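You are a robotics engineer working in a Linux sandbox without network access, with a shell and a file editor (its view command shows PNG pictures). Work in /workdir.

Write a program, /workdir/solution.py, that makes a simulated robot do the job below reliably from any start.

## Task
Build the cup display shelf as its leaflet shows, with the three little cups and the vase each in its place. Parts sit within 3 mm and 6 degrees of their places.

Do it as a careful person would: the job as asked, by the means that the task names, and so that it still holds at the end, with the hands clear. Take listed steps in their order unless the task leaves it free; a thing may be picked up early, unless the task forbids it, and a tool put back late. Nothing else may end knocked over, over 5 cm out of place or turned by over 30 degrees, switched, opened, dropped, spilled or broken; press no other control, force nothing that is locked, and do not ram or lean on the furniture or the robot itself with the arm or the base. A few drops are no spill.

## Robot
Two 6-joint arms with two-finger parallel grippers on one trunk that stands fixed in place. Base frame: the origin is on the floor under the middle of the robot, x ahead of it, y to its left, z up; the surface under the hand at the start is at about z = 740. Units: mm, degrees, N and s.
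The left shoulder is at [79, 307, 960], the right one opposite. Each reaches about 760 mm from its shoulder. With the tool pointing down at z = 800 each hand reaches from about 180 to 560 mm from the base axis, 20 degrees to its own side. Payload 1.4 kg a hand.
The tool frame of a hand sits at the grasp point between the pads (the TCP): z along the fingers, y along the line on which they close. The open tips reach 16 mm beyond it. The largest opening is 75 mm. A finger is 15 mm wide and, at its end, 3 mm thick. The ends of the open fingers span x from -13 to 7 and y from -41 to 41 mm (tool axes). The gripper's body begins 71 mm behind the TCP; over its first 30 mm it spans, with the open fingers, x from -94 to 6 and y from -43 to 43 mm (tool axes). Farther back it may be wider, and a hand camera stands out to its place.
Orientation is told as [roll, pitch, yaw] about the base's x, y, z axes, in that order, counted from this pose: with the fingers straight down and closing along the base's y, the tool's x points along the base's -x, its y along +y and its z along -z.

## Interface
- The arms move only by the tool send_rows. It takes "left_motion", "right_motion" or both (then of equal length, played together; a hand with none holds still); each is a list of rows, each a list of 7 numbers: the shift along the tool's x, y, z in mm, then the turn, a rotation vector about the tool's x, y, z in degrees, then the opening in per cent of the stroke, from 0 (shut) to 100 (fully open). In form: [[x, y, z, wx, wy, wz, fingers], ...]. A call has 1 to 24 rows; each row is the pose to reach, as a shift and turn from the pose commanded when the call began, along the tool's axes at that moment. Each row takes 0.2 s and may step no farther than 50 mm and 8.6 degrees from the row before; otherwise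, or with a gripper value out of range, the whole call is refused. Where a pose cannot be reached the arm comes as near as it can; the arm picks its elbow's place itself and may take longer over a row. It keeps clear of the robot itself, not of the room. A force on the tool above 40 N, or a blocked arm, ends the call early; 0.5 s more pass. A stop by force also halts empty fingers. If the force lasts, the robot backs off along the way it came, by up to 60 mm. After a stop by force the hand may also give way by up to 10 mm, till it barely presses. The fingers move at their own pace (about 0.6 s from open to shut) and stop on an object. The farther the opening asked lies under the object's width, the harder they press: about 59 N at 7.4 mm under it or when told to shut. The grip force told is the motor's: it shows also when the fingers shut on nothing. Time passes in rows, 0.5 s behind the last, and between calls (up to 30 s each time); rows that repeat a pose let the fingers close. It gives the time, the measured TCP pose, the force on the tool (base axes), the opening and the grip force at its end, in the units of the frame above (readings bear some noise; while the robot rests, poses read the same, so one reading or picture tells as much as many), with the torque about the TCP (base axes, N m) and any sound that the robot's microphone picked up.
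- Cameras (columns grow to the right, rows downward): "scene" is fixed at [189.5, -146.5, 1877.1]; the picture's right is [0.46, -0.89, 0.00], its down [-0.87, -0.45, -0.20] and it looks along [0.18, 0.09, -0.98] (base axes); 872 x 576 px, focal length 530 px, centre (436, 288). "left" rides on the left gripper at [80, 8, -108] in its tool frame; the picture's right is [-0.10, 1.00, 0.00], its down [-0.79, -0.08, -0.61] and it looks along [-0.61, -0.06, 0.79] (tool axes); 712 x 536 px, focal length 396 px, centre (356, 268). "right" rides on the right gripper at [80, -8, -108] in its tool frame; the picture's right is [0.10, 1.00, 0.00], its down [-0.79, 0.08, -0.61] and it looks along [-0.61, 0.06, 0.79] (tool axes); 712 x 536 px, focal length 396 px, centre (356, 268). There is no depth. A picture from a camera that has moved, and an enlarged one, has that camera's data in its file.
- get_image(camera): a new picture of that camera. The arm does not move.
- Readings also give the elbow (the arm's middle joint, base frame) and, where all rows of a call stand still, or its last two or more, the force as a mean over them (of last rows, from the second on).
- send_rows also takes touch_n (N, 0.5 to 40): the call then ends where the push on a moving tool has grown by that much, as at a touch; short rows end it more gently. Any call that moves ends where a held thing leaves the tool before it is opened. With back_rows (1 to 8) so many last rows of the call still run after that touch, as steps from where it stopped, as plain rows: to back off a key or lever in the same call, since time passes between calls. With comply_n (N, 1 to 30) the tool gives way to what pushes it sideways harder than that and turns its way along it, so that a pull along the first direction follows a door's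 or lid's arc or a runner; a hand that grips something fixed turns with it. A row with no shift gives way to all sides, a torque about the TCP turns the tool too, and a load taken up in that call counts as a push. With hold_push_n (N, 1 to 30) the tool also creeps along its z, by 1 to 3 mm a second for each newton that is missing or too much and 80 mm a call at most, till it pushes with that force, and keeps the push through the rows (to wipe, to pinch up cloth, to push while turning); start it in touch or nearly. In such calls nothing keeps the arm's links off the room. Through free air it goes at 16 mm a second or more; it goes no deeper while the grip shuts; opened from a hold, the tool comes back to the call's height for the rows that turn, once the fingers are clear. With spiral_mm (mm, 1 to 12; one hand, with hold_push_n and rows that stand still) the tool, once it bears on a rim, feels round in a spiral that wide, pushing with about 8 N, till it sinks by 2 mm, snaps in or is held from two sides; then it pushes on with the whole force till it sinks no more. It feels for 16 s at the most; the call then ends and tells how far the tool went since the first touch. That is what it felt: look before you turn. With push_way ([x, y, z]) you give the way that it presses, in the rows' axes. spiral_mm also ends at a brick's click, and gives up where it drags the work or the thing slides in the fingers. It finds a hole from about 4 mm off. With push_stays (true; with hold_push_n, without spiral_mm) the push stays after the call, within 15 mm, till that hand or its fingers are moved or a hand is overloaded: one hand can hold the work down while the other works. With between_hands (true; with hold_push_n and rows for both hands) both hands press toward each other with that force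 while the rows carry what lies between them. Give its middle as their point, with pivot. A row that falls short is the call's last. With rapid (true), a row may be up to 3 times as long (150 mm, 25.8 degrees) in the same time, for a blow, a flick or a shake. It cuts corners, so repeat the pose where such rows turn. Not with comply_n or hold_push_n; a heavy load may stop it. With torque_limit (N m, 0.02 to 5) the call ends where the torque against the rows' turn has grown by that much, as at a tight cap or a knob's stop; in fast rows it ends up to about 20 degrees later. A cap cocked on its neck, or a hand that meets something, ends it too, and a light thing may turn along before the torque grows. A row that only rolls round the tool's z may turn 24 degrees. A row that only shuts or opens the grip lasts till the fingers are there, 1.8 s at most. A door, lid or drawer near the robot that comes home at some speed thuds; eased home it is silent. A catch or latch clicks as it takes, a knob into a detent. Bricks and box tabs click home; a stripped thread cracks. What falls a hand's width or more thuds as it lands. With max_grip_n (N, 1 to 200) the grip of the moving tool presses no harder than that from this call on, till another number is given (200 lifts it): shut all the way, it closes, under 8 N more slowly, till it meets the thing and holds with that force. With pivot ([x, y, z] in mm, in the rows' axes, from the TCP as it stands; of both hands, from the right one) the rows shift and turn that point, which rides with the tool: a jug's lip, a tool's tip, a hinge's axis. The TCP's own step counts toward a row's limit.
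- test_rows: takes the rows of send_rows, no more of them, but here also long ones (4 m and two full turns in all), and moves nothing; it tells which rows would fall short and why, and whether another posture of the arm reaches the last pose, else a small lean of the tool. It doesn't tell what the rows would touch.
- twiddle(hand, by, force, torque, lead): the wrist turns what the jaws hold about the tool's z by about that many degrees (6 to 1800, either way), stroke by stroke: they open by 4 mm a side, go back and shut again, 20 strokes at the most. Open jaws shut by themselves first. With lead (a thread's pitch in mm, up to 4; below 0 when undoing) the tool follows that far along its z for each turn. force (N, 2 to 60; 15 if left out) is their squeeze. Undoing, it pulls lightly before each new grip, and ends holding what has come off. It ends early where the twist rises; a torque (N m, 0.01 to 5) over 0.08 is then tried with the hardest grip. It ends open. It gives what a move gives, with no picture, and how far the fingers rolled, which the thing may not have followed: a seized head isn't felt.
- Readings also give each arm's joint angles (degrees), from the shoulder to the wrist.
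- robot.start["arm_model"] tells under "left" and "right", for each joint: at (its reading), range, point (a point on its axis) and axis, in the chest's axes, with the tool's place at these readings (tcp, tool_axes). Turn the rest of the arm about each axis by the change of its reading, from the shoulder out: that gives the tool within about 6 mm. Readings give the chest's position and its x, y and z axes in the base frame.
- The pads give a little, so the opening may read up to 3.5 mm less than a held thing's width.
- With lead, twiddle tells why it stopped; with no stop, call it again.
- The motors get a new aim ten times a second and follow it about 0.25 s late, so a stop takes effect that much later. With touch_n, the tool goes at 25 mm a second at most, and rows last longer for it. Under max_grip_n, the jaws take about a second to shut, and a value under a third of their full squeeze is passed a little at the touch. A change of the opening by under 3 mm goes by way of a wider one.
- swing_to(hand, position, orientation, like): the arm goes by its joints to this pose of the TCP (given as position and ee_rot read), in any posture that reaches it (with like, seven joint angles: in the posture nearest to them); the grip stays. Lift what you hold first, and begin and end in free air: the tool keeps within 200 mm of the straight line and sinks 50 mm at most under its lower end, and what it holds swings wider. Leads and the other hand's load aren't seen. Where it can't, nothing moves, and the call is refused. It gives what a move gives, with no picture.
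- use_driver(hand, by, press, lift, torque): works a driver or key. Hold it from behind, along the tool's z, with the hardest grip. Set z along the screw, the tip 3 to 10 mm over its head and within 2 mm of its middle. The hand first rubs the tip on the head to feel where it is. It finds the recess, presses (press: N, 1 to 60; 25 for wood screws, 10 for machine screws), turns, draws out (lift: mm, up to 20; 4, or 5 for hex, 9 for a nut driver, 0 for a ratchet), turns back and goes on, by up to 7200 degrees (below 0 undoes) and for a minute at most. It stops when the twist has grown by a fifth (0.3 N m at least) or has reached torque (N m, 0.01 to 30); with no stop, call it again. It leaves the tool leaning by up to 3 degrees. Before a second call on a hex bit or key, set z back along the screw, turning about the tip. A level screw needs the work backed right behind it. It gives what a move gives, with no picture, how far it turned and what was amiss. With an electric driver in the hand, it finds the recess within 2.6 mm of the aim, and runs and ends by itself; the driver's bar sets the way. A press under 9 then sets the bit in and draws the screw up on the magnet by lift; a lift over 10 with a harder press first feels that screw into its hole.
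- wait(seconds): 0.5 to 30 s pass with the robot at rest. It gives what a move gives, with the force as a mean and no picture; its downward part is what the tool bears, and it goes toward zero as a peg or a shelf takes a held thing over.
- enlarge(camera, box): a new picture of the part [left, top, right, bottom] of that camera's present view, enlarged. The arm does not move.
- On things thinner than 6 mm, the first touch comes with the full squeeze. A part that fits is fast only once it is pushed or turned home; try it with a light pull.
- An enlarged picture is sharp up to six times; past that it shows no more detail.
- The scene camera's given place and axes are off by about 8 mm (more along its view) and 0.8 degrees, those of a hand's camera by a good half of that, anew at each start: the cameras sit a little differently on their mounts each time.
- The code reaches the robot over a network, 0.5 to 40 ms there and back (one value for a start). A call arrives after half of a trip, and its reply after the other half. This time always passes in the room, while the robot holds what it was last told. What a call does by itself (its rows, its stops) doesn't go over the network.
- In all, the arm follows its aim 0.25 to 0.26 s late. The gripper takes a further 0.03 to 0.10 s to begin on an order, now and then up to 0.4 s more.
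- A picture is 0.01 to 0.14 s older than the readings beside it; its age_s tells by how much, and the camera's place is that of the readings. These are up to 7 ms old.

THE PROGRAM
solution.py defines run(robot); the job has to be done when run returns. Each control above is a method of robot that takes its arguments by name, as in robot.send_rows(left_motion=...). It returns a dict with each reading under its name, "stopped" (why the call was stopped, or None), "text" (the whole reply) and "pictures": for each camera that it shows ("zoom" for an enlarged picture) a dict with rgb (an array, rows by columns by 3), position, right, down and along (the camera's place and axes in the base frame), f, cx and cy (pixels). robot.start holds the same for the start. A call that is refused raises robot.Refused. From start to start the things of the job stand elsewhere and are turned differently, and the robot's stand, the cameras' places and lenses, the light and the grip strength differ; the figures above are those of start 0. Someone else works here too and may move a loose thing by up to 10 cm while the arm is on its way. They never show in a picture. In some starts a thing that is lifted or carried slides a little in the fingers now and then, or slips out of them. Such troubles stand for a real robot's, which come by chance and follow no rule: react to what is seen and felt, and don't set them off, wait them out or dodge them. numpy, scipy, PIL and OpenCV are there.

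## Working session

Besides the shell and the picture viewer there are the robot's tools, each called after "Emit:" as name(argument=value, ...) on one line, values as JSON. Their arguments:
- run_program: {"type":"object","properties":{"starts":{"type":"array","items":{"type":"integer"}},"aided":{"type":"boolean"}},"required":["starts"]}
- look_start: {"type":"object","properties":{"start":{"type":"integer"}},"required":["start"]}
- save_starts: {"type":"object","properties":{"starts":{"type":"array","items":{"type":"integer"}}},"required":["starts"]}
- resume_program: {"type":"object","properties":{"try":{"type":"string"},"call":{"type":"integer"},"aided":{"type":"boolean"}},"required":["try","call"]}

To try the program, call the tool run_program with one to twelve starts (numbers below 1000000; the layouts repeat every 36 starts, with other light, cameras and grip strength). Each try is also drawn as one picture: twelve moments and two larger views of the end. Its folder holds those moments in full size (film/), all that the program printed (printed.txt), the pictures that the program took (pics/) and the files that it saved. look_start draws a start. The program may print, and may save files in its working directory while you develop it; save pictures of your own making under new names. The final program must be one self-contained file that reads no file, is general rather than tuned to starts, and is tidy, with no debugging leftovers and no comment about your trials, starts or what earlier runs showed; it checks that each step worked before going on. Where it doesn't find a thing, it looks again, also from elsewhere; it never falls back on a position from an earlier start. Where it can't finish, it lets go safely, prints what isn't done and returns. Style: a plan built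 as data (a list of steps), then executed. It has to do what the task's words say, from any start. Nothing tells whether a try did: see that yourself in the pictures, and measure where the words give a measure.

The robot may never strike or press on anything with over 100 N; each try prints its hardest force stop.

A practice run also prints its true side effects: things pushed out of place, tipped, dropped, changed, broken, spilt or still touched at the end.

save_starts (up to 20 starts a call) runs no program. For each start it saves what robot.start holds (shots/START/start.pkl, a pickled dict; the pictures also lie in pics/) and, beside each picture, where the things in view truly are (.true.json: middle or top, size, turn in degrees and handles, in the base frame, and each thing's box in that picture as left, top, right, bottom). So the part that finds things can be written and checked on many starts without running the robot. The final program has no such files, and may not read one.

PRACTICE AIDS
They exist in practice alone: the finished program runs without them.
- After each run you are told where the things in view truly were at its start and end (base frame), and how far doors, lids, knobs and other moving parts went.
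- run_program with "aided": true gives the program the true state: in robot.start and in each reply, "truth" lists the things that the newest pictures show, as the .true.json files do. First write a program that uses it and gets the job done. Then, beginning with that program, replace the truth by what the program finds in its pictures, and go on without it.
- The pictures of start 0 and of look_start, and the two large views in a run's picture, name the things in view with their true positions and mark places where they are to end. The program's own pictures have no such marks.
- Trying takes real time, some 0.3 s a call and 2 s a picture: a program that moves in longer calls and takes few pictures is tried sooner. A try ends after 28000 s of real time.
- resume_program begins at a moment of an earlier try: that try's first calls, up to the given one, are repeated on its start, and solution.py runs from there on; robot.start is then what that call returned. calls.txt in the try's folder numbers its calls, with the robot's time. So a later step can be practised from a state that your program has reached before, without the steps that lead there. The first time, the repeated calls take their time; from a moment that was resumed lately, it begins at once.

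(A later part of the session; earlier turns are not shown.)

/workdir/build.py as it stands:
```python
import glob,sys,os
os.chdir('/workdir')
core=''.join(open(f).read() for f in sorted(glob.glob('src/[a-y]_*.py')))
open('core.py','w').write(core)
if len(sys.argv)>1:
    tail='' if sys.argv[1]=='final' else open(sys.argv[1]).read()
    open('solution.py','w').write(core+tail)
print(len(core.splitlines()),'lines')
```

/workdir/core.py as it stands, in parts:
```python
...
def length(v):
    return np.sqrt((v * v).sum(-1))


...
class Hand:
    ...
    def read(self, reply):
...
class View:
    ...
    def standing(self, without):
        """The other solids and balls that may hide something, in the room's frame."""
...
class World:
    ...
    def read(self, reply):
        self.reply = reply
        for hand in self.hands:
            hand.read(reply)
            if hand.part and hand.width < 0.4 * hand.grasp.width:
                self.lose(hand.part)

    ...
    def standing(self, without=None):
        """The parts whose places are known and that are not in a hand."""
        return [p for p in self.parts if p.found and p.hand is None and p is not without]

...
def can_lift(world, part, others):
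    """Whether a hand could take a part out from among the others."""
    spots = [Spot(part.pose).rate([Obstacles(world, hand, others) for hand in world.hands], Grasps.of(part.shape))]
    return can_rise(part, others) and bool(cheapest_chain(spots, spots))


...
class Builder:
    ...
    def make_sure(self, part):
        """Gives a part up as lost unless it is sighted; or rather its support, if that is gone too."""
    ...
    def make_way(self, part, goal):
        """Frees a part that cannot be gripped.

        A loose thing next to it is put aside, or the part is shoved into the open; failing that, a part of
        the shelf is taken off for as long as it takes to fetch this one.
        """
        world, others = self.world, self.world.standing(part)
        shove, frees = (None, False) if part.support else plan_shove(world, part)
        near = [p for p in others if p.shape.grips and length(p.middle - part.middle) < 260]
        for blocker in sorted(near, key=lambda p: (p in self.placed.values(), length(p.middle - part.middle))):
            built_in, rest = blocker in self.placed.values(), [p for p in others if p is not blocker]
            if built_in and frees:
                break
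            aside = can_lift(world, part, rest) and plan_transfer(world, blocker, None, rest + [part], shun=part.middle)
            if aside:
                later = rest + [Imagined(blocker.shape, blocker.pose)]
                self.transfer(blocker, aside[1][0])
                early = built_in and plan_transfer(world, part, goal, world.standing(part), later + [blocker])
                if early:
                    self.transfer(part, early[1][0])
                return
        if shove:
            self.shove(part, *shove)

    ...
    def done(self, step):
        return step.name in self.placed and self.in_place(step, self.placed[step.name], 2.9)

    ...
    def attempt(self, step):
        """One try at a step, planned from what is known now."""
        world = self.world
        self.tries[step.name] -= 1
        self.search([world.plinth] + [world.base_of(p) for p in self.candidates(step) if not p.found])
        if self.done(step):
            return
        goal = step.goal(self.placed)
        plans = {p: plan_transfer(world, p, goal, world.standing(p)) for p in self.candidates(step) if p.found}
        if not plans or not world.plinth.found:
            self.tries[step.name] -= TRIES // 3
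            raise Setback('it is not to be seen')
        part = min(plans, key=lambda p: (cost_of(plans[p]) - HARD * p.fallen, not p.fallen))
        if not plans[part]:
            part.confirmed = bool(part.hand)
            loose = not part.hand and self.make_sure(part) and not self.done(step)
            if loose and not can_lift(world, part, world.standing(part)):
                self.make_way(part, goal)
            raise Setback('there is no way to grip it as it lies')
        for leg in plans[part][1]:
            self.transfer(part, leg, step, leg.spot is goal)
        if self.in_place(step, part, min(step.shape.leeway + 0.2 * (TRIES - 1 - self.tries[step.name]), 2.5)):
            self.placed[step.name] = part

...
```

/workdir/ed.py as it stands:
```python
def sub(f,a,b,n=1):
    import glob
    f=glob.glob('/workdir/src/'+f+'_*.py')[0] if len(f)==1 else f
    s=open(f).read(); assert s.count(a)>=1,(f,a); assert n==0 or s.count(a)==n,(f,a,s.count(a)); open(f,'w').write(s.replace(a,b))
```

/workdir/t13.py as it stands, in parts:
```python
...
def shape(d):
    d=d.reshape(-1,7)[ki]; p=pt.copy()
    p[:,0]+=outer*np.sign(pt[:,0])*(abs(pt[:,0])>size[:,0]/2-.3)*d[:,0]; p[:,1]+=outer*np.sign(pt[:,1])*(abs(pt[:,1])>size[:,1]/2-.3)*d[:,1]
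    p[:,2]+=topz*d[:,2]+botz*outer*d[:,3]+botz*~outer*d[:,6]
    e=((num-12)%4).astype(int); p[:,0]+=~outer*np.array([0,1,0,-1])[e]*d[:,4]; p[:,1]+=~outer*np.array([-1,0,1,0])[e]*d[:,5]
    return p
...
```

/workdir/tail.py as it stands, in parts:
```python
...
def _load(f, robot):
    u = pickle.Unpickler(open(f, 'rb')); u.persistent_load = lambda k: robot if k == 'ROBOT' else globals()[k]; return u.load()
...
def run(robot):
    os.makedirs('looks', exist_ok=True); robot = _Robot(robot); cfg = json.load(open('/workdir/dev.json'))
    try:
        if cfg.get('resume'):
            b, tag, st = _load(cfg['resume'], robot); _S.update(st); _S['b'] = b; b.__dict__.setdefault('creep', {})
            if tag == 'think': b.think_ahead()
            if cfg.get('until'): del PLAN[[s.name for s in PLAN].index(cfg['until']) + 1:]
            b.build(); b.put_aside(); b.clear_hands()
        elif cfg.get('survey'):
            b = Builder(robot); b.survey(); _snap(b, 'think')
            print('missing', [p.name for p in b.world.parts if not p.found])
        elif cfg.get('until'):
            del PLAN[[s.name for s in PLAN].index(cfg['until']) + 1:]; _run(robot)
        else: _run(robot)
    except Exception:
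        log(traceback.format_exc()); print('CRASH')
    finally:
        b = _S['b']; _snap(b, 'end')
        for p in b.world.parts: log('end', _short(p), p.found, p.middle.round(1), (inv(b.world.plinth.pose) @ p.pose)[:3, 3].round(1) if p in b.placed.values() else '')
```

```bash
cd /workdir; sed -n 1,200p src/e_*.py
```

```text
class Hand:
    """An arm with its gripper and camera, and the errors between its readings and its true pose."""

    def __init__(self, name, belief):
        self.name, self.side = name, SIDES[name]
        self.base = belief.add(np.eye(4), [9, 7, 5, 0.8, 0.9, 0])
        self.offsets = belief.add(np.zeros(6), [2] * 6)
        self.sag = belief.add([0, 0.2, 0, 0.8, 0.2, 0], [0, 0.5, 0.6, 0.6, 0.4, 0])
        self.drift = belief.add(np.zeros(6), DRIFT)
        self.flange = belief.add(shift(2, 0, -1.5), [1.5, 1, 1.5, 0.4, 0.4, 0.7])
        self.mount = belief.add(MOUNTS[name], [5, 4, 6, 0.4, 0.4, 0.4])
        self.grip = belief.add(shift(*PAD), np.zeros(6))
        self.shoulder = shift(60, 300 * self.side, 960)
        self.parking = np.array([60.0 * self.side, -10, 10, -15, 0, 0])
        self.q = self.width = self.part = self.grasp = self.hold = None

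    def read(self, reply):
        T = shift(*reply[self.name + '_position'])
        T[:3, :3] = Rotation.from_euler('xyz', reply[self.name + '_ee_rot'], degrees=True).as_matrix()
        q = joint_angles(self.side, T @ DOWN)
        told = np.delete(reply[self.name + '_joint angles'], 2) - np.array([0, 0, 90, 90, 90, 0])
        told *= (-self.side, 1, 1, 1, self.side, self.side)
        q += np.linalg.lstsq(np.r_[jacobian(self.side, q), np.eye(6)], np.r_[np.zeros(6), told - q], rcond=None)[0]
        if self.q is not None:
            way = np.abs(q - self.q).max()
            kept = np.exp(-way / 25)
            fresh = np.hypot(DRIFT * np.sqrt(1 - kept ** 2), PLAY * min(way / 0.3, 1))
            self.drift.restart(kept * self.drift.value, fresh, kept * self.drift.rows())
        self.q, self.width = q, reply[self.name + '_grip_width']

    @staticmethod
    def levers(q):
        """How gravity pulls on each joint."""
        a = q * DEG
        none, fore = 0 * a[..., 0], a[..., 1] + a[..., 2]
        return np.stack([none, np.sin(a[..., 1]), np.cos(fore), -np.sin(fore + a[..., 3]), -np.sin(a[..., 4]), none], -1)

    def true_angles(self, q):
        return q + self.offsets.value + self.drift.value + self.sag.value * self.levers(q)

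    def stand(self):
        return self.shoulder @ self.base.value @ inv(self.shoulder)

    def pose(self, q=None):
        """The true pose of the tool at these readings."""
        return self.stand() @ tool_pose(self.side, self.true_angles(self.q if q is None else q)) @ self.flange.value

    def readings(self, T):
        """The joint readings at which the tool truly has these poses."""
        a = joint_angles(self.side, inv(self.stand()) @ T @ inv(self.flange.value))
        q = 2 * a - self.true_angles(a)
        return q + a - self.true_angles(q)

    def balls(self, q=None):
        out = arm_balls(self.side, self.true_angles(self.q if q is None else q))
        out[..., :3] = moved(self.stand(), out[..., :3])
        return out

    def tool(self):
        a = self.true_angles(self.q)
        rows = self.offsets.rows() + self.drift.rows() + self.levers(self.q)[:, None] * self.sag.rows()
        arm = inv(self.shoulder) @ tool_pose(self.side, a), jacobian(self.side, a) @ rows
        return composed(composed((self.shoulder @ self.base.value, self.base.rows()), arm), self.flange.estimate())

    def camera(self):
        return composed(self.tool(), self.mount.estimate())

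    def carried(self):
        """The pose of the held part in the tool's frame."""
        return self.grip.value @ self.hold


class Part:
    """A part of the kit.

    confirmed: a picture has shown it since it was last in question; missed_at: where it went missing;
    haunts: the supports, and the places on them, that it last came from and was bound for.
    """

    def __init__(self, name, shape, belief):
        self.name, self.shape = name, shape
        self.guess = belief.add(shape.rests(False)[0], np.zeros(6))
        self.support = self.hand = self.last_fit = self.missed_at = None
        self.found = self.confirmed = self.fallen = False
        self.haunts = []
        self.tint = np.zeros(3)

    def estimate(self):
        if self.hand is None:
            return self.guess.estimate()
        held = composed(self.hand.tool(), self.hand.grip.estimate())
        return composed(held, (self.hand.hold, 0 * held[1]))

    @property
    def pose(self):
        return self.guess.value if self.hand is None else self.hand.pose() @ self.hand.carried()

    @property
    def middle(self):
        return moved(self.pose, self.shape.centre[None])[0]


DRIFT = np.array([0.14, 0.1, 0.1, 0.1, 0.12, 0.12])
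PLAY = np.array([0.08, 0.04, 0.04, 0.05, 0.05, 0.05])
GRIPPED = [1.2, 0.5, 1.2, 0.8, 2, 0.8]
SEATED = [0.35, 0.35, 0.15, 0.15, 0.3, 0.9]
RATTLE = [0.08, 0.08, 0.02, 0.03, 0.08, 0.1]
NUDGED = np.array([2.5, 2.5, 0.1, 0.1, 0.1, 0])
UNSEATED = np.array([1, 1, 2, 1.5, 2.5, 1])
TUMBLED = np.array([6, 6, 6, 8, 8, 8])
SLID = np.array([2.5, 0.3, 2.5, 0.6, 5, 0.6])
WORK_AREA = ((190, 760), (-600, 540))
CELL = 10
CELLS = grid(np.arange(170, 800, CELL), np.arange(-660, 600, CELL), [TABLE + 1])
CELL_COLUMNS = len(np.unique(CELLS[:, 1]))
GLAZES = {'green': (-0.09, 0.07), 'blue': (-0.1, -0.15), 'white': (0.025, 0.015)}


class Relief:
    """The heights of the table and of the parts on it."""
    CELL, ORIGIN, SIZE = 2, CELLS[0, :2], (650, 320)

    def __init__(self, parts):
        self.tops = np.full(self.SIZE, TABLE, np.float32)
        for corners in sorted((moved(p.pose, s.corners) for p in parts for s in p.shape.solids), key=lambda c: c[:, 2].max()):
            cv2.fillConvexPoly(self.tops, cv2.convexHull(self.cells(corners)), float(corners[:, 2].max()))

    def cells(self, points):
        return np.rint((points[..., :2] - self.ORIGIN) / self.CELL).astype(np.int32).clip(0, np.array(self.SIZE[::-1]) - 1)

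    def heights(self, points):
        """How high each point is above what lies under it."""
        cells = self.cells(points)
        return points[..., 2] - self.tops[cells[..., 1], cells[..., 0]]


class View:
    """A picture together with the camera that took it."""

    def __init__(self, world, data, hand):
        self.world, self.hand, self.picture = world, hand, Picture(data)
        self.camera = hand.camera if hand else world.scene.estimate
        table = moved(inv(self.camera()[0]), CELLS[::7])
        table = table[self.picture.holds(table)]
        self.picture.balance(self.picture.pixels(table[~self.fixed([]).hide(np.zeros(3), table)]))

    def carries(self, part):
        return bool(part.hand) and part.hand is self.hand

    def riding(self, without):
        """The solids that ride with the camera, in its frame."""
        if not self.hand:
            return []
        solids = [(s, T, 1.0) for s, T in gripper_solids(self.hand.width)]
        if self.hand.part and self.hand.part not in without:
            solids += [(s, self.hand.carried(), 1.0) for s in self.hand.part.shape.solids]
        return [(s, inv(self.hand.mount.value) @ T, grow) for s, T, grow in solids]

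    def standing(self, without):
        """The other solids and balls that may hide something, in the room's frame."""
        solids, spheres = [(PLATFORM, np.eye(4), 5)], []
        for part in self.world.parts:
            if part.found and part not in without and not self.carries(part):
                solids += [(s, T, -0.35) for T in [part.pose] for s in part.shape.solids]
        for hand in self.world.hands:
            spheres.append(hand.balls()[:8 if hand is self.hand else None] + (0, 0, 0, 4))
            if hand is not self.hand:
                solids += [(s, tool @ T, 4) for tool in [hand.pose()] for s, T in gripper_solids(hand.width)]
        return solids, np.concatenate(spheres)

    def fixed(self, without):
        return Screens(self.riding(without))

    def sight(self, parts):
        """A sight of these parts, as one group in the frame of the first."""
        stand = parts[0].pose
        group = [(part.shape, inv(stand) @ part.pose) for part in parts]
        return Sight(self.picture, group, stand, Screens(*self.standing(parts)), self.fixed(parts))

    def cover(self, without):
        """Which pixels show the robot or a part that is already known."""
        mask = np.zeros(self.picture.rgb.shape[:2], np.uint8)
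        to_camera = inv(self.camera()[0])
        solids, spheres = self.standing(without)
        for solid, T, _ in self.riding(without) + [(s, to_camera @ T, grow) for s, T, grow in solids]:
            corners = moved(T, solid.corners)
            if corners[:, 2].max() > 10:
                corners[:, 2] = corners[:, 2].clip(10)
                cv2.fillConvexPoly(mask, cv2.convexHull(self.picture.pixels(corners).astype(np.int32)), 1)
        for centre, radius in zip(moved(to_camera, spheres[:, :3]), spheres[:, 3]):
            if centre[2] > radius:
                u, v = self.picture.pixels(centre)
                cv2.circle(mask, (int(u), int(v)), int(radius * self.picture.f / centre[2]), 1, -1)
        return cv2.dilate(mask, np.ones((5, 5), np.uint8)) > 0

    def candidates(self, sight, rest, cover, around, relief=None):
        """A few poses on the table where the colours and the upper edges of a group fit the picture.
```

```bash
cd /workdir; python - <<'E'
s=open('tail.py').read()
s=s.replace("b, tag, st = _load(cfg['resume'], robot)","b, tag, st = _load(cfg['resume'] if isinstance(cfg['resume'], str) else cfg['resume'][os.getcwd().split('start')[-1]], robot)")
open('tail.py','w').write(s)
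E
ls runs/018_start13/snap_* runs/018_start2/snap_* | tr '\n' ' '; grep -n "=====\|SAID" runs/018_start13/log.txt | sed -n 8,16p
echo '{"resume": {"13": "/workdir/runs/018_start13/snap_405.pkl", "2": "/workdir/runs/018_start2/snap_671.pkl"}}' > dev.json; python build.py tail.py
```

```text
runs/018_start13/snap_145.pkl runs/018_start13/snap_206.pkl runs/018_start13/snap_240.pkl runs/018_start13/snap_27.pkl runs/018_start13/snap_283.pkl runs/018_start13/snap_308.pkl runs/018_start13/snap_338.pkl runs/018_start13/snap_365.pkl runs/018_start13/snap_396.pkl runs/018_start13/snap_405.pkl runs/018_start13/snap_407.pkl runs/018_start13/snap_409.pkl runs/018_start13/snap_413.pkl runs/018_start13/snap_68.pkl runs/018_start13/snap_97.pkl runs/018_start2/snap_102.pkl runs/018_start2/snap_140.pkl runs/018_start2/snap_220.pkl runs/018_start2/snap_25.pkl runs/018_start2/snap_264.pkl runs/018_start2/snap_308.pkl runs/018_start2/snap_339.pkl runs/018_start2/snap_377.pkl runs/018_start2/snap_411.pkl runs/018_start2/snap_474.pkl runs/018_start2/snap_504.pkl runs/018_start2/snap_558.pkl runs/018_start2/snap_594.pkl runs/018_start2/snap_623.pkl runs/018_start2/snap_671.pkl runs/018_start2/snap_673.pkl runs/018_start2/snap_676.pkl runs/018_start2/snap_73.pkl 268:[1026 c283 t600] ===== blue cup snapshot at call 283
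300:[1099 c308 t653] ===== blue cup snapshot at call 308
332:[1175 c338 t709] ===== tall left upright snapshot at call 338
363:[1250 c365 t769] ===== second middle upright snapshot at call 365
394:[1344 c396 t837] ===== three-slot board snapshot at call 396
399:[1362 c402 t860] SAID three-slot board: it does not lie as it did
402:[1372 c405 t870] ===== three-slot board snapshot at call 405
405:[1382 c407 t877] SAID three-slot board: there is no way to grip it
406:[1382 c407 t877] ===== three-slot board snapshot at call 407
2344 lines
```

Emit:
resume_program(try="018_start13", call=405)

```text
start 13: the program ran to its end; ended at 1677 s after 351 calls; force stops 0; side effects: none; picture: runs/020_start13/film.png
truly, at the start (base frame, mm): shelf plinth middle [458.0, -40.0, 751.0], turned -87.0 degrees; short upright middle [352.0, 356.0, 783.0], turned -56.0 degrees; short upright middle [380.0, 315.0, 783.0], turned -56.0 degrees; tall upright middle [418.0, 401.0, 817.0], turned -56.0 degrees; short upright middle [475.0, 318.0, 783.0], turned -56.0 degrees; tall upright middle [447.0, 360.0, 817.0], turned -56.0 degrees; short upright middle [503.0, 277.0, 783.0], turned -56.0 degrees; four-slot board middle [602.0, 91.0, 746.0], turned -93.0 degrees; three-slot board middle [568.0, -106.0, 746.0], turned -98.0 degrees; long top board middle [444.0, -501.0, 746.0], turned -52.0 degrees; end crest middle [334.0, 59.0, 760.0], turned 121.0 degrees; end crest middle [622.0, 240.0, 760.0], turned -177.0 degrees; thimble cup middle [353.0, -261.0, 756.0], turned 173.0 degrees; little vase middle [441.0, -255.0, 781.0], turned -145.0 degrees; thimble cup middle [577.0, -269.0, 756.0], turned 113.0 degrees; thimble cup middle [361.0, -30.0,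 756.0], turned -14.0 degrees
truly, at the end (base frame, mm): shelf plinth middle [458.0, -40.0, 751.0], turned -87.0 degrees; short upright middle [460.0, -95.0, 923.0], turned -87.0 degrees; short upright middle [459.0, -60.0, 789.0], turned -87.0 degrees; tall upright middle [464.0, -154.0, 823.0], turned -87.0 degrees; short upright middle [457.0, -35.0, 856.0], turned -87.0 degrees; tall upright middle [453.0, 50.0, 890.0], turned -87.0 degrees; short upright middle [452.0, 75.0, 789.0], turned -88.0 degrees; four-slot board middle [455.0, 8.0, 823.0], turned -87.0 degrees; three-slot board middle [460.0, -95.0, 890.0], turned -87.0 degrees; long top board middle [457.0, -22.0, 957.0], turned 93.0 degrees; end crest middle [453.0, 73.0, 972.0], turned 93.0 degrees; end crest middle [462.0, -118.0, 972.0], turned 92.0 degrees; thimble cup middle [456.0, 7.0, 778.0], turned 103.0 degrees; little vase middle [461.0, -107.0, 803.0], turned 21.0 degrees; thimble cup middle [456.0, 8.0, 845.0], turned 146.0 degrees; thimble cup middle [457.0, -22.0, 979.0], turned 5.0 degrees
three-slot board: there is no way to grip it as it lies
three-slot board: there is no way to grip it as it lies
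```

Emit:
resume_program(try="018_start2", call=671)

```text
start 2: the program ran to its end; ended at 1820 s after 154 calls; force stops 0; side effects: none; picture: runs/021_start2/film.png
truly, at the start (base frame, mm): shelf plinth middle [486.0, -129.0, 751.0], turned -103.0 degrees; short upright middle [465.0, 247.0, 783.0], turned -95.0 degrees; short upright middle [461.0, 198.0, 783.0], turned -95.0 degrees; tall upright middle [545.0, 240.0, 817.0], turned -95.0 degrees; short upright middle [536.0, 141.0, 783.0], turned -95.0 degrees; tall upright middle [540.0, 191.0, 817.0], turned -95.0 degrees; short upright middle [532.0, 91.0, 783.0], turned -95.0 degrees; four-slot board middle [636.0, 2.0, 746.0], turned -97.0 degrees; three-slot board middle [640.0, -205.0, 746.0], turned -102.0 degrees; long top board middle [400.0, -543.0, 746.0], turned 101.0 degrees; end crest middle [368.0, 150.0, 760.0], turned -160.0 degrees; end crest middle [531.0, 284.0, 762.0], turned 46.0 degrees; thimble cup middle [358.0, -253.0, 756.0], turned 144.0 degrees; little vase middle [502.0, -415.0, 781.0], turned 34.0 degrees; thimble cup middle [540.0, -495.0, 756.0], turned -105.0 degrees; thimble cup middle [591.0, -347.0, 756.0], turned 37.0 degrees
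truly, at the end (base frame, mm): shelf plinth middle [486.0, -129.0, 751.0], turned -103.0 degrees; short upright middle [486.0, -125.0, 856.0], turned -103.0 degrees; short upright middle [481.0, -149.0, 789.0], turned -103.0 degrees; tall upright middle [460.0, -241.0, 823.0], turned -103.0 degrees; short upright middle [473.0, -182.0, 923.0], turned -103.0 degrees; tall upright middle [505.0, -41.0, 890.0], turned -103.0 degrees; short upright middle [511.0, -17.0, 789.0], turned -103.0 degrees; four-slot board middle [496.0, -83.0, 823.0], turned -103.0 degrees; three-slot board middle [473.0, -183.0, 890.0], turned 77.0 degrees; long top board middle [488.0, -112.0, 957.0], turned -103.0 degrees; end crest middle [509.0, -19.0, 972.0], turned 77.0 degrees; end crest middle [468.0, -205.0, 972.0], turned 77.0 degrees; thimble cup middle [497.0, -82.0, 778.0], turned 43.0 degrees; little vase middle [470.0, -194.0, 803.0], turned 61.0 degrees; thimble cup middle [496.0, -83.0, 845.0], turned -49.0 degrees; thimble cup middle [488.0, -112.0, 979.0], turned 54.0 degrees
right crest: there is no way to grip it as it lies
right crest: there is no way to grip it as it lies
```

```bash
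cd /workdir; grep -h "SAID\|SHOVE\|MAKEWAY\|TRANSFER\|=====\|LOST\|+" runs/021_start2/log.txt | cut -c1-220; echo; grep -h "SAID\|SHOVE\|MAKEWAY\|TRANSFER\|=====\|LOST\|+" runs/020_start13/log.txt | cut -c1-220 | head -30
```

```text
[   0 c671 t1461] ===== left crest snapshot at call 671
[  12 c671 t1461] TRANSFER crest13 right w12 depth 30 tilt 40>40 [370. 151. 751.] -> [513. -17. 963.] GOAL q [ 50.  54. -14. -69.  36.  53.] [ 39.  36. -31. -38. -29. -45.]
[ 158 c727 t1571] ===== right crest snapshot at call 727
[ 176 c731 t1591] MAKEWAY crest12 [[0.0, -0.79, 0.61, 530.35], [0.01, 0.61, 0.79, 285.09], [-1.0, 0.0, 0.01, 745.79]]
[ 181 c731 t1591] SHOVE crest12 left [573. 276. 760.] [513. 298. 760.]
[ 199 c737 t1614] SAID right crest: there is no way to grip it as it lies
[ 204 c739 t1619] look 19 left 3 good +crest12[478 290 746]
[ 208 c741 t1622] ===== right crest snapshot at call 741
[ 221 c743 t1631] MAKEWAY crest12 [[-0.0, -0.82, 0.58, 478.29], [0.0, 0.58, 0.82, 290.15], [-1.0, 0.01, -0.0, 746.47]]
[ 225 c743 t1631] SHOVE crest12 left [519. 284. 761.] [459. 306. 761.]
[ 243 c749 t1654] SAID right crest: there is no way to grip it as it lies
[ 247 c751 t1657] look 23 left 3 good +crest12[425 314 746]
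[ 251 c753 t1661] ===== right crest snapshot at call 753
[ 257 c753 t1661] TRANSFER crest12 left w56 depth 15 tilt 0>0 [425. 314. 746.] -> [338. 224. 746.] station q [  7.  47.   1. -45.  -2.  31.] [-23.  30.  33. -60.  -3. -67.]
[ 301 c772 t1701] TRANSFER crest12 right w56 depth 20 tilt 38>52 [338. 225. 746.] -> [ 471. -203.  963.] GOAL q [ 59.  57. -15. -83.  21.  24.] [-12.  21.  11. -40.  54. -91.]
[ 398 c814 t1785] ===== review snapshot at call 814
[ 424 c825 t1820] ===== end snapshot at call 825

[ 841 c405 t870] ===== three-slot board snapshot at call 405
[ 857 c407 t881] MAKEWAY three3 [[0.12, -0.99, 0.0, 601.87], [0.99, 0.12, -0.0, -22.47], [0.0, 0.0, 1.0, 740.01]]
[ 860 c407 t881] SHOVE three3 right [ 613. -114.  760.] [601. -51. 760.]
[ 880 c414 t907] SAID three-slot board: there is no way to grip it as it lies
[ 885 c416 t912] look 3 right 10 good +three3[598  29 740]
[ 895 c419 t921] ===== three-slot board snapshot at call 419
[ 906 c421 t929] MAKEWAY three3 [[0.0, -1.0, 0.0, 597.4], [1.0, 0.0, -0.0, 29.51], [0.0, 0.0, 1.0, 740.01]]
[ 913 c421 t929] SHOVE three3 right [608. -60. 760.] [601. -21. 760.]
[ 936 c428 t958] SAID three-slot board: there is no way to grip it as it lies
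[ 941 c430 t963] look 7 right 9 good +three3[595  61 740]
[ 958 c435 t981] ===== three-slot board snapshot at call 435
[ 961 c435 t981] TRANSFER three3 left w56 depth 20 tilt 20>20 [595.  61. 740.] -> [338. 140. 740.] station q [-10.  75. -50. -31. -20. 104.] [-13.  54.  -6. -33. -14.  40.]
[1025 c463 t1038] TRANSFER three3 right w56 depth 20 tilt 21>20 [339. 140. 740.] -> [467. -81. 884.] GOAL q [ 58.  57. -19. -56.  -9. -23.] [ 25.  40. -22. -24.  18.  71.]
[1114 c496 t1108] ===== top upright snapshot at call 496
[1124 c496 t1108] TRANSFER short8 left w12 depth 35 tilt 0>0 [356. 369. 756.] -> [412. 287. 756.] station q [ 14.  26.  24. -50.  -0.  20.] [ -0.  34.  11. -45.  -0.  34.]
[1198 c524 t1176] TRANSFER short8 left w12 depth 40 tilt 50>50 [412. 286. 756.] -> [467. -81. 896.] GOAL q [ -18.   16.   54. -106.   37.   39.] [-53.  44. -31. -47.  39.  44.]
[1272 c554 t1239] ===== top board snapshot at call 554
[1277 c554 t1239] TRANSFER top4 right w56 depth 20 tilt 37>37 [ 453. -487.  740.] -> [463.  -9. 951.] GOAL q [-22.  36.  29. -98. -19. -20.] [ 27.  39. -32. -23.  34.  65.]
[1360 c591 t1319] ===== white cup snapshot at call 591
[1361 c591 t1319] TRANSFER cup14 right w45 depth 30 tilt 30>30 [367. -17. 740.] -> [463.  -9. 963.] GOAL q [ 45.  32.  28. -85. -15. -25.] [ 35.  31. -25. -35.  -1.   2.]
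[1449 c621 t1385] ===== left crest snapshot at call 621
[1455 c621 t1385] TRANSFER crest13 left w12 depth 30 tilt 30>30 [339.  72. 751.] -> [458.  87. 963.] GOAL q [-49.  32.  24. -62.  29.  78.] [-33.  25. -15. -35.  16.  32.]
[1579 c671 t1477] ===== right crest snapshot at call 671
[1584 c671 t1477] TRANSFER crest12 left w56 depth 30 tilt 31>30 [627. 255. 751.] -> [338. -85. 751.] station q [ -7.  57. -18. -70.   5.   8.] [-55.  41.  11. -83.  -4.  -5.]
[1656 c699 t1545] TRANSFER crest12 right w12 depth 30 tilt 20>20 [339. -84. 751.] -> [ 468. -104.  963.] GOAL q [ 37.  25.  36. -80.  -2.  -2.] [ 25.  31. -27. -22.  -8. -17.]
[1775 c743 t1635] ===== review snapshot at call 743
[1816 c756 t1677] ===== end snapshot at call 756
```

```bash
cd /workdir; cat u8.py; cat u9.py; cat ves2.py | head -40
```

```text
from dev import *
from core import *
import sys,time
for f in sys.argv[1:]:
    b,tag,st=load(f); w=b.world
    step=next(s for s in PLAN if s.name==tag); part=[p for p in b.candidates(step) if p.found and not can_lift(w,p,w.standing(p))][0]
    t=time.time(); s,fr=plan_shove(w,part); print(short(w,part),part.middle,fr,s and (s[0].name,s[1][:3,3],s[2][:3,3],s[1][:3,2],s[0].readings(s[1])),'%.0fs'%(time.time()-t))
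    def tr(p,leg,*a): print('transfer',short(w,p),leg.hand.name,leg.spot.pose[:3,3]); p.guess.value=leg.spot.pose
    b.transfer=tr; b.shove=lambda *a:print('shove'); t=time.time(); b.make_way(part,step.goal(b.placed)); print('%.0fs'%(time.time()-t))
from dev import *
from core import *
import sys,os
for run in sorted(glob.glob(f'runs/{sys.argv[1]}_start*')):
    snaps=sorted(glob.glob(run+'/snap_*.pkl'),key=lambda f:int(f.split('_')[-1][:-4])); H={}
    for f in snaps:
        b,tag,st=load(f)
        for s in PLAN:
            if s.name in b.placed:
                o=between(s.goal(b.placed).pose,b.placed[s.name].pose); H.setdefault(s.name,[]).append(o)
    out=[]
    for s in PLAN:
        h=np.array(H.get(s.name,[np.zeros(6)])); e=length(h[:,:3])
        if e.max()>1.25: out.append('%s %.1f>%.1f>%.1f%s'%(s.name.replace('upright','')[:9],e[0],e.max(),e[-1],h[-1,:3].round(1)))
    print(run[-2:],' | '.join(out))
from dev import *
from core import *
import re,sys
for run in sorted(glob.glob(f'runs/{sys.argv[1]}_start*')):
    L=open(run+'/log.txt').read().split('\n'); cur=None; last=None; tag=None
    bE=load(sorted(glob.glob(run+'/snap_*.pkl'),key=lambda f:int(f.split('_')[-1][:-4]))[-1])[0]
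    def off(n,name):
        w,h=load(f'{run}/looks/{n:03d}.pkl'); pl={k:w.parts[bE.world.parts.index(p)] for k,p in bE.placed.items()}
        s=next(s for s in PLAN if s.name==name); G=s.goal(pl).pose; p=pl[name]; D=inv(G)@p.pose
        return D[:3,3],D[:2,2]/DEG,(inv(G)@p.hand.pose())[:3,:3] if p.hand else None
    for i,l in enumerate(L):
        m=re.search(r'\] look (\d+)',l)
        if m: last=int(m.group(1))
        m=re.search(r'===== (.*) snapshot',l)
        if m: tag=m.group(1)
        if 'TRANSFER' in l: cur=re.search(r'TRANSFER (vase|cup)\w+ (\w+) (w\d+).*tilt \d+>(\d+).*GOAL',l); st=0; n0=0
        if cur and tag in bE.placed:
            if 'jaws 0' in l: st=1
            elif st==1 and 'jaws' in l:
                # state dumped before look last+1 is after leave(); use previous dump + study
                v=view_of(run,last); v.world.study(v); w=v.world; pl={k:w.parts[bE.world.parts.index(p)] for k,p in bE.placed.items()}
                s=next(s for s in PLAN if s.name==tag); G=s.goal(pl).pose; p=pl[tag]; D=inv(G)@p.pose; R=(inv(G)@p.hand.pose())[:3,:3]
                a=off(last+3,tag)[0]; e=between(s.goal(bE.placed).pose,bE.placed[tag].pose)[:3]
                F=re.findall(r'F (\[[^]]*\])',''.join(L[i-6:i]))
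                print(run[-2:],tag[:5],cur.group(2)[0],cur.group(3),'t'+cur.group(4),'held',D[:3,3].round(1),'tilt',(D[:2,2]/DEG).round(1),'after',a.round(1),'end',e.round(1),'toolz',R[:2,2].round(1),'x',R[:2,0].round(1)); cur=None
```

```bash
cd /workdir; cat > p11.py <<'E'
from ed import sub
sub('h', """            loose = not part.hand and self.make_sure(part) and not self.done(step)
            if loose and not can_lift(world, part, world.standing(part)):
                self.make_way(part, goal)
""", """            if not part.hand and self.make_sure(part) and not self.done(step):
                self.make_way(part, goal)
""")
sub('h', """        near = [p for p in others if p.shape.grips and length(p.middle - part.middle) < 260]
""", """        near = [] if can_lift(world, part, others) else [p for p in others if p.shape.grips and length(p.middle - part.middle) < 260]
""")
E
python p11.py; python build.py tail.py; echo '{"drop": 0.25}' > dev.json; cp -r src src_bak4
```

```text
2343 lines
```

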